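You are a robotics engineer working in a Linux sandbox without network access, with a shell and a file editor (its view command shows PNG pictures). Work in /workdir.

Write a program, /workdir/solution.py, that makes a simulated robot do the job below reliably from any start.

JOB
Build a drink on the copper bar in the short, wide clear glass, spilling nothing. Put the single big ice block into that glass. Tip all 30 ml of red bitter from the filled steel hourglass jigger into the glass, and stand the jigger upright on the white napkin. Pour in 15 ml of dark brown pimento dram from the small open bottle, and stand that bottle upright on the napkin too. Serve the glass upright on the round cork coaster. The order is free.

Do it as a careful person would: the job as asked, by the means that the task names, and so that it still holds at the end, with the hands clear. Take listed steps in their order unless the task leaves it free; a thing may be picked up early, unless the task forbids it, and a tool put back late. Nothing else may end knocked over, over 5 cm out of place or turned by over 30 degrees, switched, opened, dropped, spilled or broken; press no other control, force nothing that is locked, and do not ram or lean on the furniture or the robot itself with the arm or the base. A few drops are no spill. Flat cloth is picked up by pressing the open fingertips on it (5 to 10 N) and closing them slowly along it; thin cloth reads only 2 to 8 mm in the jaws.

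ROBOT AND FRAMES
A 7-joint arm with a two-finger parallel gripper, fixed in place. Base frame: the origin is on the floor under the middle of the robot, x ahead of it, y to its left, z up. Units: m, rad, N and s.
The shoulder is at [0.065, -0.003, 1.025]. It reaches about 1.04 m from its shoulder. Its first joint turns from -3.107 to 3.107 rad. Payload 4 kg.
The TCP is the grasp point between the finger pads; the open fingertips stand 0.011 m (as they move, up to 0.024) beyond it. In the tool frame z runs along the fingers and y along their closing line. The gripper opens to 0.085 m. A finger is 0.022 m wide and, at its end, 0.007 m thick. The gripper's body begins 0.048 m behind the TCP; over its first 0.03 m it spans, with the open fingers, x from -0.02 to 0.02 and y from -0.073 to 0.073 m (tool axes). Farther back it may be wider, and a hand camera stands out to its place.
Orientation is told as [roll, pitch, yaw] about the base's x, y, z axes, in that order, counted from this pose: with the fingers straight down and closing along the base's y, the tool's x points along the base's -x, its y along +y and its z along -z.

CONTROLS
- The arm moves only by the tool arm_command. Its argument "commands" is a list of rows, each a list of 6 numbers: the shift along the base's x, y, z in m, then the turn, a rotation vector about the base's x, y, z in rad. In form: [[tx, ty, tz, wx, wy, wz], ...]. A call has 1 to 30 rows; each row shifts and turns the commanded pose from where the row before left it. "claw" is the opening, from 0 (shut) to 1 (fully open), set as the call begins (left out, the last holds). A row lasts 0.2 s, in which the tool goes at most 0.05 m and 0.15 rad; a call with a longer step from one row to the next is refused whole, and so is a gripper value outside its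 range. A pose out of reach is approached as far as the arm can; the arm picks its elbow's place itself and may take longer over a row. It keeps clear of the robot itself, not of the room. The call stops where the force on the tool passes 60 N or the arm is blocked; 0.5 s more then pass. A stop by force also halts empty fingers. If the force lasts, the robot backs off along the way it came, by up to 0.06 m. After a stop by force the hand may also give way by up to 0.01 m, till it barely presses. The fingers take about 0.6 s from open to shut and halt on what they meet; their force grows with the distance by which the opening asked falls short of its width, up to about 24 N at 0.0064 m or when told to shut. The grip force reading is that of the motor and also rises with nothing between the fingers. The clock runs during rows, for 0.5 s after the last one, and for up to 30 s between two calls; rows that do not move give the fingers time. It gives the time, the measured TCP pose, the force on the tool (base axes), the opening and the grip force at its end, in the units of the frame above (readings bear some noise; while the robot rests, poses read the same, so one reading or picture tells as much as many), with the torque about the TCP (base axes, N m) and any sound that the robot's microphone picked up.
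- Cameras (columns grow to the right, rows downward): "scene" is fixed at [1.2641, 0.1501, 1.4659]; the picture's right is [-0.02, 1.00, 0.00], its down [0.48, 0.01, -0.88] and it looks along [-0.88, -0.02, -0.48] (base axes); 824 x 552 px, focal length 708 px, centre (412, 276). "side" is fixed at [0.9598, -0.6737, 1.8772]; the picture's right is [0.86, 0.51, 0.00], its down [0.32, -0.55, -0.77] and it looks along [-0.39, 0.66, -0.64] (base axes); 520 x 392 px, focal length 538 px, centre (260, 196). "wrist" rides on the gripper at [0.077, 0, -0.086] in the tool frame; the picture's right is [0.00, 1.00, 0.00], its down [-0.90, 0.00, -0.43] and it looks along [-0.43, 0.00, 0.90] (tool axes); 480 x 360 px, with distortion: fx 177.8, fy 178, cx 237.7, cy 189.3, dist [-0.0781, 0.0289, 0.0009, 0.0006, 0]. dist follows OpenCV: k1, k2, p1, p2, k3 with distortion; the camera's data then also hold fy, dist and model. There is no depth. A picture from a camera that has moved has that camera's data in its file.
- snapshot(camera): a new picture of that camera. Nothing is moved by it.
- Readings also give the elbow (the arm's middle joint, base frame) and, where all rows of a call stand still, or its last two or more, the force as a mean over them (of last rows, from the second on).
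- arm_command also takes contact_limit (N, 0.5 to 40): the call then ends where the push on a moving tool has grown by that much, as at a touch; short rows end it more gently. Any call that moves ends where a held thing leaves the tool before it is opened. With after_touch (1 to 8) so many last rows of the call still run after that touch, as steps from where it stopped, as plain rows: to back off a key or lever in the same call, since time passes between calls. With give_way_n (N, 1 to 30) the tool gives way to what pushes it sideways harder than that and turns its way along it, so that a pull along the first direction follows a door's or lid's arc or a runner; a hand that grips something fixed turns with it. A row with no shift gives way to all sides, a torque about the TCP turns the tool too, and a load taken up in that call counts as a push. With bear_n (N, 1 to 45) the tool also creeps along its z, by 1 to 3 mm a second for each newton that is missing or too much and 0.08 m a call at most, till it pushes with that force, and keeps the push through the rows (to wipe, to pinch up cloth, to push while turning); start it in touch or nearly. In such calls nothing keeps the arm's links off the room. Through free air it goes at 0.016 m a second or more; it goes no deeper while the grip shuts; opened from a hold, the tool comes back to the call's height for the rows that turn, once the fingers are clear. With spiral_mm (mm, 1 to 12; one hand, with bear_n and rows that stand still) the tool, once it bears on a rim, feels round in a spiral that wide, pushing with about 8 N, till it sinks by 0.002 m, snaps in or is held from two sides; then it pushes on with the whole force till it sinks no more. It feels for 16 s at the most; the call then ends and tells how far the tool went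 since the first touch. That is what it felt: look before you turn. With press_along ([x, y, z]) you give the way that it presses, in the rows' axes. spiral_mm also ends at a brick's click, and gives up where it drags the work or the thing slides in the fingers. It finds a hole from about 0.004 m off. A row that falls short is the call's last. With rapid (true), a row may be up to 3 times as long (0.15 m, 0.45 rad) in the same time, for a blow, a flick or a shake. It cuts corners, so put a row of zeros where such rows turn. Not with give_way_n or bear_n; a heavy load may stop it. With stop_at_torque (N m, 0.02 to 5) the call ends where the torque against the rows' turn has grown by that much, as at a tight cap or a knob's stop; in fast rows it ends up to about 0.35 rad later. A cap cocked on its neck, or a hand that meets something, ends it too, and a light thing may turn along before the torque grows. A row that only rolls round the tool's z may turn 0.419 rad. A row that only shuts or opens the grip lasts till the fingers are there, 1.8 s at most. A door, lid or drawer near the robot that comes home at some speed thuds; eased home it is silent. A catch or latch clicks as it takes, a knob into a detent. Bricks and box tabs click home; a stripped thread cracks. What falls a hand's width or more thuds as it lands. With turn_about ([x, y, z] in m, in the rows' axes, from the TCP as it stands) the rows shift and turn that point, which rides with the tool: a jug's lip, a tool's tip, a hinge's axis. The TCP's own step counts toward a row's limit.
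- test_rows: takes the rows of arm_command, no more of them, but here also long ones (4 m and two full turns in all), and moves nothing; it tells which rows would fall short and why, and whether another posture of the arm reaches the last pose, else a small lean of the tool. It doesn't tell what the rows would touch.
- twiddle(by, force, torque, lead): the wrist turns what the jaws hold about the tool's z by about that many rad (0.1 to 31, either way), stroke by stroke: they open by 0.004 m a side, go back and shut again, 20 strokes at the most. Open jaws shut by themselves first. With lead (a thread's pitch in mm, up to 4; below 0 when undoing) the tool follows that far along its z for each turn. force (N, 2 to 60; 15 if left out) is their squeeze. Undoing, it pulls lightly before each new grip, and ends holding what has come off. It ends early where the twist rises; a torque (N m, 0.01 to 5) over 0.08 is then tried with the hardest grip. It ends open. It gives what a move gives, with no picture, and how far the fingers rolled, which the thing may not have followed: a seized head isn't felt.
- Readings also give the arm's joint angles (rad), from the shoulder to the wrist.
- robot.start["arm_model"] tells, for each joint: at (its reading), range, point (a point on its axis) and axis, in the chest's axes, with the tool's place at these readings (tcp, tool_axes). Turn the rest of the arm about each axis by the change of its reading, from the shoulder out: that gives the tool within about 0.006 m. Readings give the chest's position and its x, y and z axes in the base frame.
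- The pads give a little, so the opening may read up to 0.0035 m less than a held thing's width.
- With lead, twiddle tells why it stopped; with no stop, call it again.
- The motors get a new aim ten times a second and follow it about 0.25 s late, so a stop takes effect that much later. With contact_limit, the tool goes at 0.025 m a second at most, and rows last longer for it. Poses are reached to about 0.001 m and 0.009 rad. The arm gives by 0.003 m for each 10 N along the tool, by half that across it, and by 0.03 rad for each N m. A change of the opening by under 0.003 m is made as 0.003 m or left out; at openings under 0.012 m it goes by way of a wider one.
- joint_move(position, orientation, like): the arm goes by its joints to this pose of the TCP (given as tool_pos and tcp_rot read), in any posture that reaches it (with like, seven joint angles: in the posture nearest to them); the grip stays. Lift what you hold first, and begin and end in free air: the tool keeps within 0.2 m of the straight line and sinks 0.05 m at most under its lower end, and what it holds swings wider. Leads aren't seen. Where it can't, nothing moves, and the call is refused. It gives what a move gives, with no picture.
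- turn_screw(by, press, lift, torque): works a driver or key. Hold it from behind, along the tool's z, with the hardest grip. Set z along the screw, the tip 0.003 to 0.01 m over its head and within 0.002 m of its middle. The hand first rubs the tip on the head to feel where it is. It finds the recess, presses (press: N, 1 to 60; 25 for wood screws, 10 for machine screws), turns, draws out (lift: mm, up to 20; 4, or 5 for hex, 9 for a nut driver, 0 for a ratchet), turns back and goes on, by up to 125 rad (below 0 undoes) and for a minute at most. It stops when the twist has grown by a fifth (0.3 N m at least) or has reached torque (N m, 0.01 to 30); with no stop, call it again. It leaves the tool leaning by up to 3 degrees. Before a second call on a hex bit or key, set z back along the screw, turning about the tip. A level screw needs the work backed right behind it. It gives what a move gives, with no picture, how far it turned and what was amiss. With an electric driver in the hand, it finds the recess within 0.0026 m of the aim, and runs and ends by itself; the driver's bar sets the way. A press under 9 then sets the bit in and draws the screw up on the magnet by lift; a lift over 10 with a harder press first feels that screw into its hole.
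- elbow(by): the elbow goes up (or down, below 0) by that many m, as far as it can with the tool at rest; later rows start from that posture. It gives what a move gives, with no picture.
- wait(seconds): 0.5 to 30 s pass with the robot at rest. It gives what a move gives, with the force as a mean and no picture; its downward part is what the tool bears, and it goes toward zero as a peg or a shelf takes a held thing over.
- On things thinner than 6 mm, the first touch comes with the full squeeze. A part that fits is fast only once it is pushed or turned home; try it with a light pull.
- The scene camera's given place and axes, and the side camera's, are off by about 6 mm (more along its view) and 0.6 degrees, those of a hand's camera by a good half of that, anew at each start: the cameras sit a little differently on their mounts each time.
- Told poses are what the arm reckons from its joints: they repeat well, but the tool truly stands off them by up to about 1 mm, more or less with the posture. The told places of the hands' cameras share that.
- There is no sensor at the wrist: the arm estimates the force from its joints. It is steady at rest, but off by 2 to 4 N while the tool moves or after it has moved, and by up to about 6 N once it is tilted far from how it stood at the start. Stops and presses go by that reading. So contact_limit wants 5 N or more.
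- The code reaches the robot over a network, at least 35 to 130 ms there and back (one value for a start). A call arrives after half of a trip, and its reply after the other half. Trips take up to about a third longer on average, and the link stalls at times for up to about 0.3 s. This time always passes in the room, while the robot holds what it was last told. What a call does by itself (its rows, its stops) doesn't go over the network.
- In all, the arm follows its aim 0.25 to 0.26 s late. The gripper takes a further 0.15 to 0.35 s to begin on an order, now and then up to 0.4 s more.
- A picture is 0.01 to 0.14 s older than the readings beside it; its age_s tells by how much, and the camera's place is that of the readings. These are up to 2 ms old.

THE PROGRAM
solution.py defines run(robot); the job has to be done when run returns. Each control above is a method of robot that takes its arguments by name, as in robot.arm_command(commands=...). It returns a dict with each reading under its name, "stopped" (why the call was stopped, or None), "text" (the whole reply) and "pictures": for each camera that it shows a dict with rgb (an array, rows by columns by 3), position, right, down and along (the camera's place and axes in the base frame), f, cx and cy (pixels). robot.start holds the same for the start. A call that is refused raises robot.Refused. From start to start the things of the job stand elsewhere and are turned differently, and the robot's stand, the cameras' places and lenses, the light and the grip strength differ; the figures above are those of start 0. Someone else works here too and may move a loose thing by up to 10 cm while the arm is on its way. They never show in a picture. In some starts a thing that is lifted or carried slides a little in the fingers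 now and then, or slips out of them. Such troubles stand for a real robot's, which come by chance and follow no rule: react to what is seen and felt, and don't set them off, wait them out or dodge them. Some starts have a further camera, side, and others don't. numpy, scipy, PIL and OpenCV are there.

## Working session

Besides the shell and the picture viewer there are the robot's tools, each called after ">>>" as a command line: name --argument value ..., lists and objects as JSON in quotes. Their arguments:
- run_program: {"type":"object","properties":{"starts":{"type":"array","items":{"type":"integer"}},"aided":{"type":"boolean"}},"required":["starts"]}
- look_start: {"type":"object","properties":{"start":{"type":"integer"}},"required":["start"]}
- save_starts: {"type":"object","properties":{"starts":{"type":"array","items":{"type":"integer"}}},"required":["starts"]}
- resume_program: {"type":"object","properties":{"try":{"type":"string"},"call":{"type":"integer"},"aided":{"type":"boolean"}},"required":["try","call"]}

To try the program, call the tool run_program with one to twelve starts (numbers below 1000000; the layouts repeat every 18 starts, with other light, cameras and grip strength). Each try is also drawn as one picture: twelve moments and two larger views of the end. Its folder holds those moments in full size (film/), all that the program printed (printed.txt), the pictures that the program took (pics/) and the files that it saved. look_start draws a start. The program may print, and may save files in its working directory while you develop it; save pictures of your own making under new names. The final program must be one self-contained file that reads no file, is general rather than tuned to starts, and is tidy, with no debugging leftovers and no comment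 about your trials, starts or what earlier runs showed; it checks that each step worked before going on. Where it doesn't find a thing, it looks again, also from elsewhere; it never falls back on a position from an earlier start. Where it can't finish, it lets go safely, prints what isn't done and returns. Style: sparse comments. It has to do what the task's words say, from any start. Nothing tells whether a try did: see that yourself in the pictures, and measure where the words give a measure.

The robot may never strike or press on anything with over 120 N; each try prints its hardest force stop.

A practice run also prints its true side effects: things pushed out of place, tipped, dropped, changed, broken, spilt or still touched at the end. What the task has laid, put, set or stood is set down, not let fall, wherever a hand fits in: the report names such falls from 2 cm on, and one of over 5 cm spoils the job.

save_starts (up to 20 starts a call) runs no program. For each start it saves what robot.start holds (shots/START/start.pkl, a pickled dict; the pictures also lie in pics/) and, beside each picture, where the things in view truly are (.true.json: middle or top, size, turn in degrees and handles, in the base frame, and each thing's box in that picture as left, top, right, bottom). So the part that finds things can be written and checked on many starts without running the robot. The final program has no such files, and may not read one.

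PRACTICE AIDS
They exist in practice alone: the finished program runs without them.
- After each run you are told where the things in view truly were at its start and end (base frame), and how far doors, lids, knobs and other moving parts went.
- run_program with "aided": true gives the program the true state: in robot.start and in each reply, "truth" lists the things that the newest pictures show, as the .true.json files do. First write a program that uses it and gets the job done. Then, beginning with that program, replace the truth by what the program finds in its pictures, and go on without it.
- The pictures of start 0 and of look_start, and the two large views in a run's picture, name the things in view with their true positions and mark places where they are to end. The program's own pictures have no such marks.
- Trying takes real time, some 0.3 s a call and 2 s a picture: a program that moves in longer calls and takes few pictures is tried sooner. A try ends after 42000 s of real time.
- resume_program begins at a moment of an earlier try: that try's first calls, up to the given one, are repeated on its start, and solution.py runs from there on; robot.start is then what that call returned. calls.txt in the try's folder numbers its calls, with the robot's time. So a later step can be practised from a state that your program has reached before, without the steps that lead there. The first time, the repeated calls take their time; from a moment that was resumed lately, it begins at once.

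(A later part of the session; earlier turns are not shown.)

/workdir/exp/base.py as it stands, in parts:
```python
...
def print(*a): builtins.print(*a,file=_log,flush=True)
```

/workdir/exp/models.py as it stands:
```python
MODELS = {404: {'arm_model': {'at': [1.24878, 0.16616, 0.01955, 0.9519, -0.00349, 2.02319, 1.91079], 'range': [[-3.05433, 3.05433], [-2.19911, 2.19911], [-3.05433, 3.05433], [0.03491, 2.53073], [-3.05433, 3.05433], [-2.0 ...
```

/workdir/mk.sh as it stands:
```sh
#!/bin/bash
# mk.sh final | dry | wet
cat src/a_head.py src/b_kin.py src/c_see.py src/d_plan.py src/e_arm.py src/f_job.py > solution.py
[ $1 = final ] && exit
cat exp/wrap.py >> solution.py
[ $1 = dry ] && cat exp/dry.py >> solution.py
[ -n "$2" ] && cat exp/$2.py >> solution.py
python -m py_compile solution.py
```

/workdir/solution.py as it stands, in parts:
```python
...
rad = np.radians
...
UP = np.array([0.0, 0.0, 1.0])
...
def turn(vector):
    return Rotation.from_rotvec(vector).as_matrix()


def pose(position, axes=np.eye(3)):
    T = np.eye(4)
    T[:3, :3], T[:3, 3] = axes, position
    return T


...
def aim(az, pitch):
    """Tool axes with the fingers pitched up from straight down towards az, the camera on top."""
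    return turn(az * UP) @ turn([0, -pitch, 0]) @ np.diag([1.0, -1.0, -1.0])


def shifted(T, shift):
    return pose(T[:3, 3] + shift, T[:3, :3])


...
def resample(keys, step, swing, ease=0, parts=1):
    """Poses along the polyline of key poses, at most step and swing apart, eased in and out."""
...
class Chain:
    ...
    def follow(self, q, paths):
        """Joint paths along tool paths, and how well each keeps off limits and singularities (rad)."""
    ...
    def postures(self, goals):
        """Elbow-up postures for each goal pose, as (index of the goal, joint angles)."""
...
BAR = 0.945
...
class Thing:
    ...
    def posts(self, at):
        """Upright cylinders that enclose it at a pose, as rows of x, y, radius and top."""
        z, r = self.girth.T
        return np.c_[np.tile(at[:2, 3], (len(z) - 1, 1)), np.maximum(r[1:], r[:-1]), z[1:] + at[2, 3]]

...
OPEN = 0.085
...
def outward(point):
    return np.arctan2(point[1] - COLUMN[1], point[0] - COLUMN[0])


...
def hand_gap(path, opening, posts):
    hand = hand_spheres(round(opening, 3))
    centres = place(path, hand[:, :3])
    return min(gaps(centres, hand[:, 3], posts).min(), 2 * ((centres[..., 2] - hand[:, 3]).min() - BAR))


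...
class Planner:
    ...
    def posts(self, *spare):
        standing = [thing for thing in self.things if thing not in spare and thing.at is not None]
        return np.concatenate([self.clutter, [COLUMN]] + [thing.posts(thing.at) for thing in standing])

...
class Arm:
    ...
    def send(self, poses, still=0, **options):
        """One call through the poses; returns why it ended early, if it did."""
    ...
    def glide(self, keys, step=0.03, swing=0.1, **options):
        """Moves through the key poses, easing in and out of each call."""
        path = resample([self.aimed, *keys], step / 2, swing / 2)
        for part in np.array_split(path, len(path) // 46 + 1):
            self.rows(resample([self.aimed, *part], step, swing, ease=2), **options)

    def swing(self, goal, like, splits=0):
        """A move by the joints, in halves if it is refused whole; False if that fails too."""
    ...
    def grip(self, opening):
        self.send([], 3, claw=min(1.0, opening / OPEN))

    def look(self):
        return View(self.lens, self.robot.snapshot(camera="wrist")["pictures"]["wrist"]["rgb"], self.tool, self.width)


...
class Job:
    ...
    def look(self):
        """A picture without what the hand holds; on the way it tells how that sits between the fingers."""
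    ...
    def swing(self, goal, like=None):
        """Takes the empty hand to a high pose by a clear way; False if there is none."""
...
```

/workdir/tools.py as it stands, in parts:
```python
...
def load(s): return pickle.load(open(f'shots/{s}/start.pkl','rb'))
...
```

```bash
cd /workdir && cat > exp/rdump.py <<'E'

# practice only: empties the glass onto the bar, so that the report tells how much it held
import os, traceback
GL={404:(.586,-.033),406:(.559,.01),407:(.529,-.02),409:(.53,.033)}
def run(robot):
    START = int(os.getcwd().split('start')[-1].split('/')[0])
    class R:
        Refused = robot.Refused
        def __getattr__(s, n): return getattr(robot, n)
    r = R(); w = robot.snapshot(camera='wrist'); sc = robot.snapshot(camera='scene'); still = robot.arm_command(commands=[[0.0] * 6])
    r.start = {**MODELS[START], **still, 'pictures': w['pictures']}
    job = Job(r); arm = job.arm; xy = np.array(GL[START]); posts = []
    for t in (w.get('truth') or []) + (sc.get('truth') or []):
        if t['name'] == 'rocks glass':
            if 'centre' in t: xy = np.array(t['centre'][:2])
        elif 'foot_top_z' in t and t['foot_top_z'][1] > BAR + .03 and max(t['size'][:2]) < .13: posts.append([*t['centre'][:2], max(t['size'][:2]) / 2, t['foot_top_z'][1]])
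    job.planner.clutter = np.array(posts).reshape(-1, 4); posts = job.planner.posts(); print('glass', xy, len(posts))
    best = None
    for az in rad([60, 45, 75, -60, 30, 90, -45, -30, 0]):
        T0 = pose(np.r_[xy, 1.19], aim(az, 0)); e = np.array([0.72, 0.0, 1.3])
        for back in (0, 15, 30):
            T = pose(np.r_[xy, 1.2], aim(outward(xy), rad(back)) @ turn([0, 0, outward(xy) - az]))
            keys = [T, shifted(T0, -0.1 * UP), pose(np.r_[xy, BAR + .066], aim(az, 0)), shifted(T0, -0.05 * UP), pose(e, aim(az, rad(60))), pose(e, aim(az, rad(85))), pose(e, aim(az, rad(122)))]
            if hand_gap(resample(keys, .02, .1), OPEN, posts) < .004: continue
            i, Q = arm.chain.postures([T])
            if len(Q):
                _, good = arm.chain.follow(Q, [resample(keys, .04, .15)] * len(Q))
                if best is None or good.max() > best[0] + 0.05: best = good.max(), Q[good.argmax()], keys, az, back
    good, q, keys, az, back = best; print('dump plan', good, az, back)
    if not job.swing(keys[0], q): print('swing failed', arm.swing(keys[0], q, 2))
    arm.grip(OPEN); arm.glide([keys[1]], 0.045, 0.14); arm.look()
    arm.glide([keys[2]], 0.02); arm.grip(0); print('glass grip', arm.width)
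    path = np.concatenate([resample([arm.aimed] + keys[3:6], 0.04, 0.14), resample(keys[5:], 0.04, 0.06)])
    for k in range(0, len(path), 12): print(arm.send(path[k:k + 12]))
    arm.send([], 14); arm.look()
E
./mk.sh final; cat exp/models.py exp/rdump.py >> solution.py; python -m py_compile solution.py
```

```text
(no output)
```

>>> resume_program --try "028_start406" --call 278 --aided true

```text
start 406: the program ran to its end; ended at 333 s after 15 calls; force stops 0; side effects: rocks glass tipped; spilled 22 ml or g; rocks glass is still touched; something was spilt; picture: runs/030_start406/film.png
truly, at the start (base frame, m): ice block middle [0.593, 0.138, 0.976], turned -57.0 degrees; rocks glass top [0.461, 0.178, 0.957], turned -75.0 degrees; jigger middle [0.467, 0.301, 1.006], turned -167.0 degrees; rocks glass middle [0.461, 0.178, 0.986], turned -75.0 degrees; folded napkin middle [0.673, 0.355, 0.948], turned 138.0 degrees; pimento dram bottle middle [0.549, -0.136, 1.04], turned -88.0 degrees; coaster middle [0.558, 0.009, 0.948], turned -26.0 degrees; tall jigger middle [0.392, -0.302, 1.013], turned 90.0 degrees; torch igniter middle [0.365, -0.388, 1.104], slid to -0.0 (shut 0.0, open 0.004); torch gas knob middle [0.365, -0.373, 1.076], turned to 0.0 degrees (shut 0.0, open 90.0); mixing tin middle [0.428, 0.047, 1.009], turned 90.0 degrees; wide jigger middle [0.406, -0.36, 1.005], turned 90.0 degrees; bar torch middle [0.365, -0.44, 1.025], turned 90.0 degrees; red bitter bottle cap middle [0.54, -0.45, 1.235], turned 102.0 degrees; ice cube middle [0.659, -0.186, 0.962], turned 158.0 degrees; red bitter bottle middle [0.54, -0.45, 1.093], turned 102.0 degrees
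truly, at the end (base frame, m): ice block middle [0.593, 0.138, 0.976], turned -57.0 degrees; rocks glass top [0.741, 0.035, 1.325], turned -4.0 degrees; jigger middle [0.467, 0.301, 1.006], turned -167.0 degrees; rocks glass middle [0.728, 0.013, 1.31], turned -4.0 degrees; folded napkin middle [0.673, 0.355, 0.948], turned 138.0 degrees; pimento dram bottle middle [0.698, 0.385, 1.047], turned -13.0 degrees; coaster middle [0.558, 0.009, 0.948], turned -26.0 degrees; cocktail strainer middle [0.73, 0.029, 0.952], turned 102.0 degrees; ice cube middle [0.7, -0.163, 0.962], turned 87.0 degrees; ice cube middle [0.741, -0.186, 0.962], turned 28.0 degrees; ice cube middle [0.659, -0.186, 0.962], turned 158.0 degrees; ice tub middle [0.7, -0.21, 0.976], turned 90.0 degrees; ice cube middle [0.7, -0.21, 0.962], turned 89.0 degrees; ice cube middle [0.741, -0.233, 0.962], turned -24.0 degrees; ice cube middle [0.659, -0.233, 0.962], turned -153.0 degrees; mixing tin middle [0.428, 0.047, 1.009], turned 90.0 degrees
truly, parts that move: torch igniter slides from 0 (shut) to 4 (open) mm: -0 at the start, -0 to -0 on the way, -0 at the end; torch gas knob turns from 0 (shut) to 90 (open) degrees: 0 at the start, 0 to 0 on the way, 0 at the end
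glass [0.56  0.009] 23
dump plan 0.3145688353082572 1.0471975511965976 15
glass grip 0.0756
None
None
None
```

```bash
cd /workdir && ./mk.sh final && ls runs | tail -4; for d in runs/01[5-9]* runs/02[0-5]*; do if [ -f $d/log.txt ] && grep -q INSPECT $d/log.txt; then echo "$d $(ls $d | tr '\n' ' ') :: $(grep INSPECT $d/log.txt | awk '{printf "%s@%s ", $5,$7}')"; fi; done; ls -la gauge2*.pkl floor.pkl cal.pkl; ls runs/017_start72 runs/016_start18 runs/015_start0
```

```text
028_start409
028_start410
028_start411
030_start406
runs/025_start45 calls.txt film.png keep.pkl log.txt printed.txt solution.py survey.pkl  :: 0.248@89.9 0.355@89.9 
runs/025_start47 calls.txt film.png keep.pkl log.txt printed.txt solution.py survey.pkl  :: 0.105@93.1 0.226@93.1 0.370@93.1 
runs/025_start48 calls.txt film.png keep.pkl log.txt printed.txt solution.py survey.pkl  :: 0.132@90.6 0.340@90.6 0.274@90.6 0.464@90.9 
runs/025_start49 calls.txt film.png keep.pkl log.txt printed.txt solution.py survey.pkl  :: 0.085@92.4 0.205@92.4 0.314@92.4 0.340@92.4 0.431@92.6 
runs/025_start50 calls.txt film.png keep.pkl log.txt printed.txt solution.py survey.pkl  :: 0.220@91.7 0.399@91.7 
runs/025_start51 calls.txt film.png keep.pkl log.txt printed.txt solution.py survey.pkl  :: 0.312@92.7 0.351@92.7 
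runs/025_start52 calls.txt film.png keep.pkl log.txt printed.txt solution.py survey.pkl  :: 0.182@90.3 0.279@90.3 0.320@90.3 0.406@90.3 
runs/025_start53 calls.txt film.png keep.pkl log.txt printed.txt solution.py survey.pkl  :: 0.170@92.4 0.420@92.4 
runs/025_start6 calls.txt film.png keep.pkl log.txt printed.txt solution.py survey.pkl  :: 0.377@89.2 
-rw-r--r-- 1 agent agent    1178 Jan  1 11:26 cal.pkl
-rw-r--r-- 1 agent agent 6142983 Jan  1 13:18 floor.pkl
-rw-r--r-- 1 agent agent 4054814 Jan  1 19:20 gauge22.pkl
-rw-r--r-- 1 agent agent 9881101 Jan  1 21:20 gauge23.pkl
runs/015_start0:
calls.txt
film.png
log.txt
out.pkl
printed.txt
solution.py

runs/016_start18:
calls.txt
film.png
log.txt
printed.txt
solution.py

runs/017_start72:
calls.txt
film.png
log.txt
out.pkl
printed.txt
solution.py
```

```bash
cd /workdir && ls exp/*.py; for f in exp/e12.py exp/e13.py exp/e14.py; do echo "=== $f"; cat $f | head -70; done; for f in k1.py k2.py kp.py; do echo "=== $f"; cat $f; done
```

```text
exp/base.py
exp/base2.py
exp/dry.py
exp/dump.py
exp/e1.py
exp/e10.py
exp/e11.py
exp/e12.py
exp/e13.py
exp/e14.py
exp/e2.py
exp/e3.py
exp/e4.py
exp/e5.py
exp/e6.py
exp/e7.py
exp/e8.py
exp/e9.py
exp/ice.py
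exp/models.py
exp/rdump.py
exp/wrap.py
=== exp/e12.py
LIN=(np.arange(256)/255.)**2.2
def gauge(p,g):
    xx,yy=np.mgrid[-.031:.031:.001,-.031:.031:.001]; m=xx**2+yy**2<.031**2
    P=np.r_[g[:2],Z+0.02]+np.stack([xx[m],yy[m],0*xx[m]],1); uv=project(p,P).round().astype(int)
    ok=(uv[:,1]>4)&(uv[:,1]<355)&(uv[:,0]>=0)&(uv[:,0]<480)&(np.abs(uv[:,0]-238)>48)
    return np.log(LIN[p['rgb'][uv[ok,1],uv[ok,0]]]+1e-3).mean(0),ok.mean()
def run(robot):
    t0=time.time(); a=Arm(robot); a.verbose=False; k=start_no()//18
    stop=[0.25,0.45,0.65,0.85,1.05,1.25][k%6]; print('stop',stop)
    a.snap('scene','start')
    g=a.T('rocks glass'); R=aim(rad(135),0)
    a.jm(pose([g[0],g[1],1.19],R))
    for _ in range(3):
        a.snap(); g=a.T('rocks glass'); T=pose([g[0],g[1],1.07],R)
        if norm(T[:3,3]-a.cmd[:3,3])<0.003: break
        a.go(pose([g[0],g[1],max(1.07,a.cmd[2,3])],R),T)
    a.go(pose([g[0],g[1],1.005],R),still=2); a.grip(0); print('grip',a.r['width'],a.r['gripper_force']); a.snap(); c=a.T('coaster')
    a.by([0,0,0.02]); a.go(pose([c[0],c[1]+0.05,1.025],R),pose([c[0],c[1],1.025],R),v=0.02); a.snap(); c=a.T('coaster'); a.go(pose([c[0],c[1],1.025],R))
    a.by([0,0,-0.03],v=0.004,contact_limit=6); a.grip(1); a.by([0,0,0.2]); a.snap('wrist','empty'); a.snap('scene','empty')
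    g=a.T('rocks glass'); print(a.truth['rocks glass'],time.time()-t0)
    al=rad(70 if k%12<6 else 77); ga=rad(14); zg=0.068; hold=pose([-0.004,0,zg],aim(0,al)); az=rad(75); beta=rad(-42)
    b=np.array([.489,-.184,1.04])
    def keys(b):
        G=pose(np.r_[b[:2],Z],turn(ga*UP))@hold; pre=shifted(G,-G[:3,2]*0.056); return G,pre,shifted(pre,[0,0,0.19])
    G,pre,top=keys(b); up=shifted(G,[0,0,0.03])
    P=lambda t:tilted(BOT,hold,az,beta,rad(t),g,-0.006,Z+0.089)
    q=a.plan([top,pre,G,up]+[P(t) for t in (30,40,60,80,94)])
    a.jm(top,q); a.snap()
    if norm(a.T('pimento dram bottle')-b)>0.003: print('bottle moved',a.T('pimento dram bottle')); return
    a.go(pre,still=1); a.snap('wrist','pre')
    if norm(a.T('pimento dram bottle')-b)>0.003: print('bottle moved',a.T('pimento dram bottle')); return
    a.go(G,v=0.008,still=2); a.grip(0)
    def rep(tag,sc=False):
        if sc: a.snap('scene',tag)
        p=a.snap('wrist',tag); col,part=gauge(p,g)
        t=a.truth['pimento dram bottle']; T=a.pose(); print(tag,a.r['t'],round(time.time()-t0),np.round(T[:3,:3].T@(a.T('pimento dram bottle')-T[:3,3])*1e3,1),t['tilt'],a.r['width'],np.round(col,2),round(part,2),a.r['stopped']); a.save()
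        if a.r['stopped']: raise SystemExit
        return col[0]
    rep('grip'); a.go(up,P(30),v=0.02,w=0.08); rep(30); g=a.T('rocks glass')
    a.go(*[P(t) for t in np.arange(32,65,2)],w=0.08); rep(64,True); g=a.T('rocks glass')
    a.go(*[P(t) for t in np.arange(65,85,1)],w=0.05); c0=rep(84); t=84; last=0
    for n in range(45):
        if last<0.04: t+=1.0 if t<87 else 0.6; a.rows([P(t)])
        elif still>=3: t+=0.6; a.rows([P(t)]); still=0
        else: a.robot.wait(seconds=0.5)
        A=c0-rep(round(t,1))
        if A<0.02: c0-=A*0.7
        still=still+1 if n and A-last<0.06 and last>=0.04 else 0
        last=A
        if A>stop or t>99: break
    a.rows([P(t-3),P(t-8),P(t-14),P(t-20),P(68),P(64)]); rep('back',True); a.rows([],5); rep('settled',True)
    a.go(*[P(t) for t in np.arange(62,29,-2)],up,shifted(G,[0,0,0.01]),w=0.12)
    a.by([0,0,-0.02],v=0.004,contact_limit=8); a.grip(1); a.go(pre,v=0.015); a.go(top)
    R=aim(rad(60),0); T=pose([g[0],g[1],1.2],R); e=[.7,.1,1.3]
    keys=[T,pose([g[0],g[1],1.011],R),T,pose(e,aim(rad(60),rad(60))),pose(e,aim(rad(60),rad(122)))]
    a.jm(T,a.plan(keys)); a.snap('wrist','final'); a.snap('scene','final'); g=a.T('rocks glass')
    a.go(pose([g[0],g[1],1.08],R)); a.snap('wrist','near'); g=a.T('rocks glass')
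    a.go(pose([g[0],g[1],1.08],R),pose([g[0],g[1],1.011],R),still=2); a.grip(0); a.snap('wrist','held'); a.save()
    a.go(*keys[2:],v=0.04,w=0.14,still=10); a.show(); a.snap('wrist','dumped'); print(a.r['t'],time.time()-t0,time.ctime())
    a.save()
=== exp/e13.py
def views():
    V=[]
    def polar(r,a,z,p,da=0): V.append(pose([0.065+r*np.cos(rad(a)),r*np.sin(rad(a)),z],aim(rad(a+da),rad(p))))
    for a in (-45,-22,0,22,45,65): polar(0.33,a,1.34,28)
    for a in (52,35,17,0,-17,-35): polar(0.50,a,1.33,24)
    for a in (-30,-10,10,28,42): polar(0.68,a,1.34,42)
    for a in (45,20,-5): polar(0.42,a,1.33,50,70)
    for a in (-30,-5,20): polar(0.42,a,1.33,50,-70)
    for a in (45,22,0,-22): polar(0.36,a,1.21,25)
    for a in (-15,5,25): polar(0.56,a,1.2,14)
    for a in (30,10,-10): polar(0.48,a,1.2,0,120)
    for a in (-10,10,30): polar(0.48,a,1.2,0,-120)
    return V
def run(robot):
    a=Arm(robot); a.verbose=False; t0=time.time()
    for c,p in robot.start['pictures'].items(): a.out.append(dict(p,tag='start',cam=c,read={},truth=dict(a.truth)))
    for k,T in enumerate(views()):
        a.jm(T); a.rows([],1); a.snap('wrist',k)
    a.save()
    for n,z,p in (('pimento dram bottle',1.2,12),('coaster',1.12,0),('ice block',1.12,0),('rocks glass',1.13,0),('jigger',1.16,0)):
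        c=a.T(n); az=np.arctan2(c[1],c[0]); R=aim(az,rad(p))
        top=pose([c[0],c[1],1.24]-heading(az)*0.04,aim(az,rad(22)))
        try: a.jm(top)
        except SystemExit: continue
        a.go(pose([c[0],c[1],z],R),still=1); a.snap('wrist',n); a.go(top); a.save()
    print(time.time()-t0); a.save()
=== exp/e14.py
def run(robot):
    a=Arm(robot); a.verbose=False
    a.snap('wrist','over'); T0=a.pose(); g=a.T('rocks glass'); print(g,a.truth['rocks glass'],a.truth['ice block'],T0)
    y=T0[:3,1]; x=T0[:3,0]
    top=pose([g[0],g[1],1.058],T0[:3,:3]); a.go(pose([g[0],g[1],T0[2,3]],T0[:3,:3]),top,v=0.01)
    for d in (0,-0.001,0.001,-0.002,0.002,-0.003,0.003):
        a.go(shifted(top,d*y),v=0.01); a.rows([],2); f0=np.array(a.r['force'])
        a.rows(resample([a.cmd,shifted(a.cmd,-0.04*UP)],0.003,0.1),contact_limit=6); p=a.pose()[:3,3]; st=a.r['stopped']; a.rows([],2)
        a.snap('wrist',d); a.snap('scene',d)
        print(d,p,np.array(a.r['force'])-f0,a.r['wrist_torque'],bool(st),a.truth['rocks glass']['centre'],a.truth['rocks glass']['tilt'],a.truth['ice block']['centre'],a.r['width'])
        a.go(pose(np.r_[a.cmd[:2,3],1.058],T0[:3,:3]),v=0.01)
    a.save()
=== k1.py
exec(open('exp/base.py').read())
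from tools import *
K=Kin(load(0))
def reach(p,R,q=None):
    p=np.array(p,float)
    az=np.arctan2(p[1],p[0]-0.06)
    q0=np.array([az,0.1,0,1.5,0,1.2,0]) if q is None else q
    a=K.fk(q0)[:2]
    Q,ok=K.follow(q0,line(a,(p,R),0.06,0.25))
    return Q[-1],ok
Z=0.945
for s in (0,6,11,13,14,17):
    T=truth(s); b=np.array(T['pimento dram bottle']['centre']); j=np.array(T['jigger']['centre']); c=np.array(T['coaster']['centre']); n=np.array(T['folded napkin']['centre'])
    print(s)
    def scan(name,f): print('  ',name,[az for az in range(-150,151,15) if f(D(az))])
    scan('bottle70',lambda az:reach([b[0],b[1],Z+0.085],ori(az,D(70)))[1])
    scan('bottle85',lambda az:reach([b[0],b[1],Z+0.085],ori(az,D(85)))[1])
    scan('jig55',lambda az:reach([j[0],j[1],Z+0.05],ori(az,D(55)))[1])
    def pour(az,al,Tm,L,h):
        u=np.array([np.cos(az),np.sin(az),0]);q=None
        for t in np.linspace(0,Tm,6):
            ax=u*np.sin(t)+[0,0,np.cos(t)]
            lip=np.r_[c[:2],Z+0.11+h*np.cos(t)]
            q,ok=reach(lip-ax*L,ori(az,al-t),q)
            if not ok: return False
        return True
    scan('jigpour',lambda az:pour(az,D(55),D(98),0.075,0.1))
    scan('botpour',lambda az:pour(az,D(70),D(88),0.105,0.17))
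    scan('botnap',lambda az:reach([n[0],n[1],Z+0.09],ori(az,D(70)))[1])
=== k2.py
src=open('exp/base.py').read().split('import builtins')[0]; exec(src)
from tools import *
import re
K=Kin(load(0))
for f in ('runs/004_start0/printed.txt',):
    Q=[np.array(eval(m)) for m in re.findall(r' q (\[[^\]]*\])',open(f).read())]
    for i in range(1,len(Q)):
        a=K.fk(Q[i-1]);b=K.fk(Q[i])
        P,ok=K.follow(Q[i-1],line(a[:2],b[:2],0.02,0.05))
        e=K.fk(P[-1])[2][3]
        if np.abs(Q[i]-Q[i-1]).max()>0.1: print(i,Q[i],'err',np.round(P[-1]-Q[i],2),ok,'elbow',np.round(b[2][3],2))
=== kp.py
from lib import *
import glob
J0=Job(FakeRobot()); TH={t.name:t for t in J0.things}
TN={'glass': 'rocks glass', 'jigger': 'jigger', 'bottle': 'pimento dram bottle', 'ice block': 'ice block', 'coaster': 'coaster', 'napkin': 'folded napkin'}
_L={}
def frames(run,s):
    K=pickle.load(open(f'runs/{run}_start{s}/keep.pkl','rb'))
    c=json.load(open(sorted(glob.glob(f'runs/{run}_start{s}/pics/*wrist.json'))[0])); c['rgb']=np.zeros((360,480,3),np.uint8)
    lens=Lens(c,np.eye(4))
    for k in K:
        lens.mount=k['mount']; v=View(lens,cv2.imdecode(k['rgb'],1),k['tool'],k['width']); v.k=k; yield v
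def past(v):
    if v.k['held'] not in (None,'glass'): v.hide(TH[v.k['held']],v.tool@np.linalg.inv(v.k['hold']))
    return v
def show(v,outl,label=''):
    im=(v.rgb*(0.45+0.55*v.free[...,None])).astype(np.uint8)
    for th,at,col in outl:
        for p in drawn(v,th,at[None],True)[0][0]:
            if np.abs(p).max()<2000: cv2.circle(im,tuple(np.round(p).astype(int)),1,col,-1)
    cv2.putText(im,label,(2,352),0,0.5,(0,255,0)); return im
```

```bash
cd /workdir && grep -l -E "gauge2|floor.pkl|cal.pkl" *.py; ls -lt *.py | head -30; for f in $(grep -l -E "gauge2" *.py); do echo "=== $f"; cat $f | cut -c1-260; done
```

```text
g3.py
h10.py
h6.py
h7.py
h9.py
p2.py
p3.py
-rw-r--r-- 1 agent agent 70508 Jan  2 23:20 solution.py
-rw-r--r-- 1 agent agent  2133 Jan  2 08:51 m1.py
-rw-r--r-- 1 agent agent   953 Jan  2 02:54 s4.py
-rw-r--r-- 1 agent agent  1024 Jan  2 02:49 s3.py
-rw-r--r-- 1 agent agent  1323 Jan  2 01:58 s2.py
-rw-r--r-- 1 agent agent  1658 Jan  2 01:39 s1.py
-rw-r--r-- 1 agent agent  1218 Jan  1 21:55 h14.py
-rw-r--r-- 1 agent agent   832 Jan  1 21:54 h13.py
-rw-r--r-- 1 agent agent   927 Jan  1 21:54 h12.py
-rw-r--r-- 1 agent agent   694 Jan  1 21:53 h11.py
-rw-r--r-- 1 agent agent  1931 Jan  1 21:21 t10.py
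-rw-r--r-- 1 agent agent  1667 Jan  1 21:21 t15.py
-rw-r--r-- 1 agent agent  1323 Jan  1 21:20 h10.py
-rw-r--r-- 1 agent agent  1052 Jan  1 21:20 h9.py
-rw-r--r-- 1 agent agent   798 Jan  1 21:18 h8.py
-rw-r--r-- 1 agent agent   786 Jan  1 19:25 t14.py
-rw-r--r-- 1 agent agent   838 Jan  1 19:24 t17.py
-rw-r--r-- 1 agent agent   611 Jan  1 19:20 h7.py
-rw-r--r-- 1 agent agent   406 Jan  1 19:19 h6.py
-rw-r--r-- 1 agent agent  1340 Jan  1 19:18 h5.py
-rw-r--r-- 1 agent agent   730 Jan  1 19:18 h4.py
-rw-r--r-- 1 agent agent   740 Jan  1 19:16 h3.py
-rw-r--r-- 1 agent agent   622 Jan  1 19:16 h2.py
-rw-r--r-- 1 agent agent   917 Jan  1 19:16 h1.py
-rw-r--r-- 1 agent agent   631 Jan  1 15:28 g9.py
-rw-r--r-- 1 agent agent  1391 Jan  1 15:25 t16.py
-rw-r--r-- 1 agent agent   706 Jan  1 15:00 g8.py
-rw-r--r-- 1 agent agent  1675 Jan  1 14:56 g7.py
-rw-r--r-- 1 agent agent  1387 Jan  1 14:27 g6.py
-rw-r--r-- 1 agent agent  1049 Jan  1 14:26 g5.py
=== h10.py
import pickle,numpy as np,sys
D=pickle.load(open('gauge23.pkl','rb'))
F={'chr.13':lambda r,g,b:(g-r<-.13).mean(),'chr.2':lambda r,g,b:(g-r<-.2).mean(),'chr.3':lambda r,g,b:(g-r<-.3).mean(),'g<-.4':lambda r,g,b:(g<-.4).mean(),'-g':lambda r,g,b:-g.mean(),'-b':lambda r,g,b:-b.mean(),'r-g':lambda r,g,b:(r-g).mean(),'r-b':lambda r,g,
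for R,RT in ((.03,.034),(.033,.034),(.026,.034)):
    def tones(c,f,r,rt): c=c[f&(r<R)&(rt<RT)]; return np.log(c[c.min(1)<200]+4.)
    show=R==.03
    print(R,RT,' '*14,*['%7s'%k for k in F]); X=[];Y=[];S=[]
    for k,(ml,G) in D.items():
        cork=np.median(tones(*G[0][0]),0); c,f,r,rt=G[0][0]
        for g in G[1:]:
            x=np.array([[f_(*(tones(*p)-cork).T) for f_ in F.values()] for p in g])
            if g is G[-1] and ml and k!=('022',13): X.append(x.mean(0)); Y.append(ml); S.append(x.std(0,ddof=1))
            if show: print(k[0],'%2d'%k[1],'%2d'%(ml if g is G[-1] else -1),'n',len(g),'R%3d'%np.exp(cork[0]),'%.2f'%(f&(rt<RT))[r<R].mean(),*['%7.2f'%a for a in x.mean(0)])
    X,Y=np.array(X),np.array(Y)
    print('corr',np.round([np.corrcoef(x,Y)[0,1] for x in X.T],2)); print('frame noise/mean',np.round(np.mean(S,0)/X.mean(0),2)); print('cv of x/ml',np.round((X/Y[:,None]).std(0)/(X/Y[:,None]).mean(0),2))
=== h6.py
from h1 import *
D={}
for s in (0,2,3,5,9,10,12,13,14,15,16,17):
    F=[v for v in frames('022',s) if v.k['held']=='bottle' and v.k['tag'] in('look','covered') and tilt(v)>60]; o=[]
    for v in F:
        uv=v.project(disc(v.k['at']['glass'],.03,GLASS_FLOOR)); ok=sample(v.free,uv)>.99
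        o.append((tilt(v),v.k['t'],sample(v.rgb,uv)[ok],ok.mean()))
    D[s]=o
pickle.dump(D,open('gauge22.pkl','wb'))
=== h7.py
import pickle,numpy as np
D=pickle.load(open('gauge22.pkl','rb'))
def tones(c): return np.log(c[c.min(1)<200]+4.)
for s,o in D.items():
    cork=np.median(tones(o[0][2]),0); L=[]
    for f in (lambda r,g,b:g-r<-.13,lambda r,g,b:g-r<-.2,lambda r,g,b:g-r<-.3,lambda r,g,b:(g-r<-.2)|(g<-.9)):
        x=np.array([f(*(tones(c)-cork).T).mean() for t,_,c,_ in o]); t=np.array([a[0] for a in o]); dry=(t>75)&(t<85.5)
        L.append('%2.0f %2.0f-%2.0f [%2.0f %2.0f %2.0f]'%(x[0]*100,x[dry].min()*100,x[dry].max()*100,*x[-3:]*100))
    print('%2d'%s,np.exp(cork).astype(int),'%.2f'%min(a[3] for a in o),' | '.join(L))
=== h9.py
from kp import *
ML={('023',7):13,('023',8):13,('023',11):15,('023',19):13,('023',21):11,('023',24):14,('023',26):13,('023',28):12,('022',0):12,('022',13):15,('023',6):0,('022',9):0,
('022',2):0,('022',3):0,('022',5):0,('022',10):0,('022',12):0,('022',14):0,('022',15):0,('022',16):0,('022',17):0}
D={}
for (run,s),ml in ML.items():
    V=[v for v in frames(run,s)]
    tl=lambda v:np.degrees(np.arccos((v.tool@np.linalg.inv(v.k['hold']))[2,2]))
    C=[v for v in V if v.k['held']=='bottle' and v.k['tag'] in('covered','look') and abs(tl(v)-68)<1.5]
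    groups=[[C[0]]]
    for v in C[1:]:
        if v.k['t']-groups[-1][-1].k['t']>2.5: groups.append([])
        groups[-1].append(v)
    def px(v):
        past(v); g=v.k["at"]["glass"]; P=disc(g,.034,GLASS_FLOOR); uv=v.project(P); eye=v.camera[:3,3]; top=P+(eye-P)*(.083-GLASS_FLOOR)/(eye[2]-P[0,2]); return sample(v.rgb,uv),sample(v.free,uv)>.99,norm(P[:,:2]-g[:2,3],axis=1),norm(top[:,:2]-g[:2,3],axis=1)
    D[run,s]=ml,[[px(v) for v in g] for g in groups]
pickle.dump(D,open('gauge23.pkl','wb'))
```

```bash
cd /workdir && for d in runs/02[2-5]*; do [ -f $d/log.txt ] && echo "$d keep=$(stat -c %s $d/keep.pkl 2>/dev/null) dump=$(grep -c DUMP $d/log.txt) cov=$(grep -c covered $d/log.txt) $(tail -1 $d/log.txt)"; done; grep -E "covered|INSPECT" runs/025_start53/log.txt | cut -c1-60
```

```text
runs/022_start0 keep=22641447 dump=1 cov=26 [382 470.7 10577] END
runs/022_start10 keep= dump=1 cov=173 [638 606.9 11629] END
runs/022_start12 keep=25160994 dump=1 cov=28 [362 474.0 10710] END
runs/022_start13 keep= dump=1 cov=137 [593 569.9 11818] END
runs/022_start14 keep= dump=1 cov=137 [583 606.4 11843] END
runs/022_start15 keep= dump=1 cov=117 [596 629.1 13090] END
runs/022_start16 keep=25537893 dump=1 cov=28 [345 446.3 10603] END
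runs/022_start17 keep=25009271 dump=1 cov=31 [379 450.7 10878] END
runs/022_start2 keep=26602820 dump=1 cov=29 [374 451.5 10696] END
runs/022_start3 keep=22366313 dump=1 cov=23 [360 472.1 10436] END
runs/022_start5 keep=22232941 dump=1 cov=28 [362 462.0 9585] END
runs/022_start9 keep=26001853 dump=1 cov=25 [402 505.4 7022] END
runs/023_start1 keep=5337429 dump=1 cov=0 [180 289.8 2792] END
runs/023_start11 keep=22047172 dump=1 cov=43 [308 368.1 5359] END
runs/023_start19 keep=24702698 dump=1 cov=42 [312 350.7 5276] END
runs/023_start21 keep=22452813 dump=1 cov=32 [291 360.8 5073] END
runs/023_start24 keep=22614894 dump=1 cov=49 [312 360.3 5299] END
runs/023_start26 keep=24592442 dump=1 cov=40 [301 350.1 5061] END
runs/023_start28 keep=22117013 dump=1 cov=39 [299 362.2 5180] END
runs/023_start33 keep=876550 dump=1 cov=0 [609 827.0 1167] END
runs/023_start4 keep=9147999 dump=1 cov=0 [860 1280.1 4645] END
runs/023_start6 keep=17805845 dump=1 cov=33 [281 351.0 4460] END
runs/023_start7 keep=19680688 dump=1 cov=33 [289 330.5 4707] END
runs/023_start8 keep=21250451 dump=1 cov=35 [287 344.8 5094] END
runs/024_start33 keep=5455939 dump=0 cov=0 [281 382.7 451] END
runs/024_start37 keep=13871637 dump=0 cov=0 [348 497.8 610] END
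runs/024_start38 keep=11080673 dump=0 cov=0 [391 526.6 625] END
runs/024_start39 keep=5968447 dump=0 cov=0 [218 321.5 395] END
runs/024_start4 keep=11833262 dump=0 cov=0 [883 1216.2 1387] END
runs/024_start41 keep=4746002 dump=0 cov=0 [328 480.9 583] END
runs/024_start42 keep=5265239 dump=0 cov=0 [275 370.5 455] END
runs/024_start43 keep=11327218 dump=0 cov=0 [324 455.1 549] END
runs/024_start44 keep=6336559 dump=0 cov=0 [292 386.2 477] END
runs/024_start46 keep=5681502 dump=0 cov=0 [281 384.0 440] END
runs/025_start38 keep=2920637 dump=0 cov=0 [148 223.0 367] END
runs/025_start39 keep=5087470 dump=0 cov=0 [209 309.8 491] END
runs/025_start44 keep=2899821 dump=0 cov=0 [159 231.1 396] END
runs/025_start45 keep=25538584 dump=1 cov=41 [347 394.5 5235] END
runs/025_start47 keep=23969125 dump=1 cov=50 [331 366.7 5435] END
runs/025_start48 keep=24062643 dump=1 cov=50 [330 355.4 5720] END
runs/025_start49 keep=32298282 dump=1 cov=65 [402 464.4 6328] END
runs/025_start50 keep=27307078 dump=1 cov=42 [350 401.5 5952] END
runs/025_start51 keep=27745634 dump=1 cov=57 [346 347.7 5384] END
runs/025_start52 keep=25893735 dump=1 cov=55 [341 367.1 5909] END
runs/025_start53 keep=27847591 dump=1 cov=42 [321 350.9 5144] END
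runs/025_start6 keep=19510483 dump=1 cov=33 [319 391.0 4469] END
[167 232.9 442] covered 0.00 tint 0.00 at 76.0
[169 233.7 501] covered 0.00 tint 0.00 at 78.5
[171 234.5 533] covered 0.00 tint 0.01 at 80.4
[173 235.4 550] covered 0.00 tint -0.00 at 81.8
[175 236.2 614] covered 0.00 tint 0.00 at 82.8
[177 237.0 669] covered 0.00 tint -0.00 at 83.6
[179 237.8 724] covered 0.00 tint 0.02 at 84.2
[181 238.7 775] covered 0.00 tint 0.01 at 84.7
[183 239.5 829] covered 0.00 tint 0.01 at 85.0
[185 240.3 881] covered 0.00 tint 0.01 at 85.4
[187 241.1 930] covered 0.00 tint 0.00 at 85.7
[189 242.0 956] covered 0.00 tint 0.00 at 86.1
[191 242.8 990] covered 0.00 tint -0.00 at 86.4
[193 243.6 1037] covered 0.00 tint 0.00 at 86.8
[195 244.4 1090] covered 0.00 tint 0.01 at 87.1
[197 245.2 1138] covered 0.00 tint 0.01 at 87.5
[199 246.1 1163] covered 0.00 tint 0.00 at 87.8
[201 246.9 1199] covered 0.00 tint -0.01 at 88.2
[203 247.7 1251] covered 0.00 tint 0.01 at 88.5
[205 248.5 1305] covered 0.00 tint 0.01 at 88.9
[207 249.4 1359] covered 0.00 tint 0.00 at 89.2
[209 250.2 1410] covered 0.00 tint 0.01 at 89.6
[211 251.0 1462] covered 0.00 tint 0.00 at 89.9
[213 251.9 1515] covered 0.00 tint 0.00 at 90.3
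[215 252.7 1551] covered 0.00 tint 0.01 at 90.6
[217 253.6 1606] covered 0.00 tint 0.01 at 91.0
[219 254.5 1667] covered 0.00 tint 0.01 at 91.3
[221 255.4 1727] covered 0.06 tint 0.05 at 91.7
[223 256.2 1789] covered 0.06 tint 0.04 at 91.7
[225 257.0 1855] covered 0.04 tint 0.04 at 91.7
[227 257.9 1926] covered 0.02 tint 0.03 at 91.7
[229 258.7 1997] covered 0.02 tint 0.02 at 92.0
[231 259.6 2072] covered 0.14 tint 0.08 at 92.0
[233 260.4 2136] covered 0.18 tint 0.10 at 92.0
[235 261.2 2203] covered 0.15 tint 0.08 at 92.0
[237 262.0 2268] covered 0.62 tint 0.32 at 92.4
[240 264.9 2447] covered 0.44 tint 0.21 at 68.0
[242 265.7 2474] covered 0.19 tint 0.10 at 68.0
[244 266.5 2500] covered 0.44 tint 0.20 at 68.0
[244 266.5 2500] INSPECT 0.170 flow 92.4
[249 276.0 3087] covered 0.80 tint 0.48 at 68.0
[251 276.9 3115] covered 0.68 tint 0.32 at 68.0
[253 277.7 3142] covered 0.75 tint 0.46 at 68.0
[253 277.7 3142] INSPECT 0.420 flow 92.4
```

```bash
cd /workdir && cat lib.py | head -40; for f in g3.py p2.py p3.py; do echo "=== $f"; cat $f | cut -c1-300; done; ls runs/025_start45 runs/023_start7 runs/017_start72; python - <<'E'
import pickle
o=pickle.load(open('runs/017_start72/out.pkl','rb')); print(len(o),[ (p['tag'],p['cam']) for p in o][-12:], o[-1].keys())
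E
```

```text
from dev import *
DRY=True
for f in ('a_head','b_kin','c_see','d_plan','e_arm','f_job'): exec(compile(open(f'/workdir/src/{f}.py').read(),f,'exec'))
NAMES={'rocks glass':'glass','jigger':'jigger','pimento dram bottle':'bottle','ice block':'ice','coaster':'coaster','folded napkin':'napkin'}
class FakeRobot:
    Refused=KeyError
    def __init__(s,n=0): s.start=load(n)
def things(J=None):
    J=J or Job(FakeRobot()); return {k:getattr(J,v) for k,v in NAMES.items()}
def load_views(s,run='018'):
    W=[p for p in data(s,run) if p['cam']=='wrist' and p['read']]; lens=Lens(W[0],toolpose(W[0]['read']))
    V=[View(lens,p['rgb'],toolpose(p['read']),p['read']['width']) for p in W]
    for v,p in zip(V,W): v.tag=p['tag']; v.truth=p['truth']
    return lens,V,W[-1]['truth']
=== g3.py
from lib import *
B=things()['pimento dram bottle']
def floorcol(v,g,hold):
    P=lattice(span(.03,.001),span(.03,.001),[0.965]); P=P[norm(P[:,:2],axis=1)<.03]+[g[0],g[1],0]
    v.hide(B,v.tool@np.linalg.inv(hold)); uv=v.project(P); seen=sample(v.free,uv)>.99
    c=sample(v.rgb.astype(np.float32),uv)[seen]; ok=c.min(1)<225
    return np.log(c[ok]+4),seen.mean()
D={}
for s in range(72,271,18):
    lens,V,tr=load_views(s,'017'); tags=[v.tag for v in V]; k=s//18
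    hold=pose([-0.004,0,0.068+0.026*(s==126)],aim(0,rad(70 if k%12<6 else 77)))
    D[s]=[(v.tag,)+floorcol(v,V[tags.index(64)].truth['rocks glass']['centre'],hold) for v in V[tags.index(64):tags.index('settled')+1]]
pickle.dump(D,open('floor.pkl','wb'))
for s,L in D.items():
    if s==270: continue
    o=[]
    for tag,c,seen in L:
        ref=np.median(L[0][1] if tag in(64,'back','settled') else L[1][1],0); d=c-ref; hue=d[:,1]-d[:,0]
        o.append('%s:%d/%d/%d'%(tag,100*(d[:,1]<np.log(.45)/2.2).mean(),100*(hue<-.13).mean(),100*(hue<-.3).mean()))
    print(s,'seen %.2f %.2f %.2f'%(L[0][2],L[1][2],L[-3][2]),np.exp(np.median(L[1][1],0)).round(),' '.join(o)); print()
=== p2.py
from p1 import *
def turn(v): return Rotation.from_rotvec(v).as_matrix()
def corr(x):
    T=np.eye(4); T[:3,:3]=turn(x[3:6]); T[:3,3]=x[:3]; return T
def project(p,P):
    C=p['C']; Q=(P-C[:3,3])@C[:3,:3]; z=np.maximum(Q[...,2],1e-3); x=Q[...,0]/z; y=Q[...,1]/z
    k1,k2,p1,p2,k3=p['dist']; r=x*x+y*y; g=1+r*(k1+r*(k2+r*k3))
    x,y=x*g+2*p1*x*y+p2*(r+2*x*x),y*g+p1*(r+2*y*y)+2*p2*x*y
    return np.clip(np.stack([p['cx']+p['f']*x,p['cy']+p['fy']*y],-1),-99,9999).astype(np.float32)
def outline(o,n=48):
    x,y,a,r=o['x']
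    if o['sq']:
        t=np.linspace(-0.7,0.7,n//4); N=np.exp(1j*(a+np.pi/2*np.arange(4)))[:,None]*np.ones(n//4); P=N*r*(1+1j*t); N=N.ravel(); P=P.ravel()
    else: N=np.exp(2j*np.pi*np.arange(n)/n); P=N*r
    return x+1j*y+P,N
def sdf(o,x,c):
    c=(c-x[0]-1j*x[1])*np.exp(-1j*x[2]); return (np.maximum(abs(c.real),abs(c.imag)) if o['sq'] else abs(c))-x[3]
def trace(p,o,bar,reach):
    c,N=outline(o); z=bar+o['h']; C=p['C']
    d=np.array([o['x'][0],o['x'][1],z])-C[:3,3]; px=norm(d)/p['f']
    if np.hypot(*d[:2])>-d[2]*1.2: return None
    n=int(reach/(px/2))+4; s=np.arange(-n,n+1)*px/2
    Q=c[:,None]+N[:,None]*s; P=np.stack([Q.real,Q.imag,np.full(Q.shape,z)],-1); uv=project(p,P)
    w=cv2.remap(p['img'],uv[...,0],uv[...,1],cv2.INTER_LINEAR); ok=w[...,3].min(1)>0.99
    if ok.mean()<0.5: return None
    w=w[...,:3]
    if o['ridge']: g=ndimage.gaussian_filter(w.mean(-1),(0.8,1.6),order=(0,2),mode=('wrap','nearest'))*3
    else: g=norm(ndimage.gaussian_filter(w,(0.5,1.2,0),order=(0,1,0),mode=('wrap','nearest','nearest')),axis=-1)
    k=np.argmax((g*np.exp(-0.5*(s/reach)**2))[:,2:-2],1)+2; i=np.arange(len(k)); a,b,cc=g[i,k-1],g[i,k],g[i,k+1]
    ok&=(b>=a)&(b>=cc)&(b>0.02)
    off=s[k]+px/4*(a-cc)/np.minimum(a+cc-2*b,-1e-9); q=(c+N*off)[ok]
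    R=(np.stack([q.real,q.imag,np.full(q.shape,z)],-1)-C[:3,3])@C[:3,:3]
    return R,np.full(len(R),1/px)
def fit(W,O,cal,reaches,sbar=0.002):
    for reach in reaches:
        obs=[]
        for o in O:
            L=[(p,trace(p,o,cal[6],reach)) for p in W]; L=[(p,t) for p,t in L if t is not None]
            obs.append((np.concatenate([np.repeat(cam(p)[None],len(t[0]),0) for p,t in L]),np.concatenate([t[0] for p,t in L]),np.concatenate([t[1] for p,t in L])))
        def res(v,prior=True):
            D=corr(v); out=[]
            for j,(o,(T,R,wt)) in enumerate(zip(O,obs)):
                org=T[:,:3,:3]@D[:3,3]+T[:,:3,3]; d=np.einsum('nij,nj->ni',T[:,:3,:3],R@D[:3,:3].T); P=org+d*((v[6]+o['h']-org[:,2])/d[:,2])[:,None]
                e=sdf(o,v[7+4*j:11+4*j],P[:,0]+1j*P[:,1])*wt
                out.append(np.sign(e)*np.sqrt(np.log1p((e/0.6)**2))*0.5 if prior else e)
            if not prior: return out
            return np.concatenate(out+[v[:3]/0.003,v[3:6]/0.005,[(v[6]-Z)/sbar],(v[10::4]-[o['r'] for o in O])/0.001,(v[9::4]-[o['x'][2] for o in O])/1])
        v=np.r_[cal,np.concatenate([o['x'] for o in O])]
        v=optimize.least_squares(res,v,x_scale=1e-3,max_nfev=12).x; cal=v[:7]
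        for j,o in enumerate(O): o['x']=v[7+4*j:11+4*j]
        for p in W: p['C']=cam(p)@corr(cal)
    return cal,[np.median(abs(e)) for e in res(v,False)]
SPEC={'coaster':(.05,.006,0,0),'folded napkin':(.1,.006,1,0),'jigger':(.0205,.123,0,0),'rocks glass':(.037,.083,0,1),'pimento dram bottle':(.0115,.19,0,1),'ice block':(.023,.062,1,0)}
def mk(n,tr,e=(0.004,-0.003)):
    r,h,sq,ri=SPEC[n]; return dict(n=n,r=r,h=h,sq=sq,ridge=ri,x=np.r_[np.array(tr[n]['centre'][:2])+e,np.radians(tr[n]['yaw']),r])
if __name__=='__main__':
  out={}
  for s in DS:
    W=prep(s); tr=W[-1]['truth']; t0=time.time(); O=[mk(n,tr) for n in list(SPEC)[:2]]
    cal,m=fit(W[:36],O,np.r_[np.zeros(6),Z],(0.012,0.006,0.004),sbar=0.0003)
    print(s,np.round((cal-np.r_[np.zeros(6),Z])*1e3,1),[np.round(np.r_[o['x'][:2]-tr[o['n']]['centre'][:2],o['x'][3]]*1e3,1) for o in O],np.round(m,2),round(time.time()-t0,1)); out[s]=cal
  pickle.dump(out,open('cal.pkl','wb'))
=== p3.py
from p2 import *
cals=pickle.load(open('cal.pkl','rb'))
def ready(s):
    W=prep(s)
    for p in W: p['C']=cam(p)@corr(cals[s])
    return W,W[-1]['truth']
def crop(p,c,z,half,res):
    n=int(2*half/res); mx,my,far=planemap(p,z,c[0]-half,c[1]-half,n,n,res); return cv2.remap(p['rgb'],mx,my,cv2.INTER_CUBIC)[::-1,::-1].copy(),cv2.remap(p['img'][...,3],mx,my,cv2.INTER_LINEAR).mean(),far[n//2,n//2]
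if __name__=='__main__':
  n=sys.argv[1]; half=float(sys.argv[2]); ims=[]
  for s in DS[int(sys.argv[3])::2]:
    W,tr=ready(s); c=tr[n]['centre']; L=[crop(p,c,Z+SPEC[n][1],half,half/80)+(p['tag'],) for p in W]
    L=sorted([l for l in L if l[1]>0.9],key=lambda l:l[2])[:11]
    for l in L: cv2.putText(l[0],'%s %.1f'%(str(l[3])[:3],l[2]),(2,12),0,0.45,(0,255,0),1); ims.append(l[0])
    ims+=[ims[-1]*0]*(11-len(L))
  sheet(ims,11,'v/%s.png'%sys.argv[4])
runs/017_start72:
calls.txt
film.png
log.txt
out.pkl
printed.txt
solution.py

runs/023_start7:
calls.txt
film.png
keep.pkl
log.txt
printed.txt
solution.py
survey.pkl

runs/025_start45:
calls.txt
film.png
keep.pkl
log.txt
printed.txt
solution.py
survey.pkl
55 [(91.2, 'wrist'), (91.2, 'wrist'), (91.2, 'wrist'), ('back', 'scene'), ('back', 'wrist'), ('settled', 'scene'), ('settled', 'wrist'), ('final', 'wrist'), ('final', 'scene'), ('near', 'wrist'), ('held', 'wrist'), ('dumped', 'wrist')] dict_keys(['position', 'right', 'down', 'along', 'f', 'cx', 'cy', 'fy', 'dist', 'model', 'age_s', 'rgb', 'tag', 'cam', 'read', 'truth'])
```

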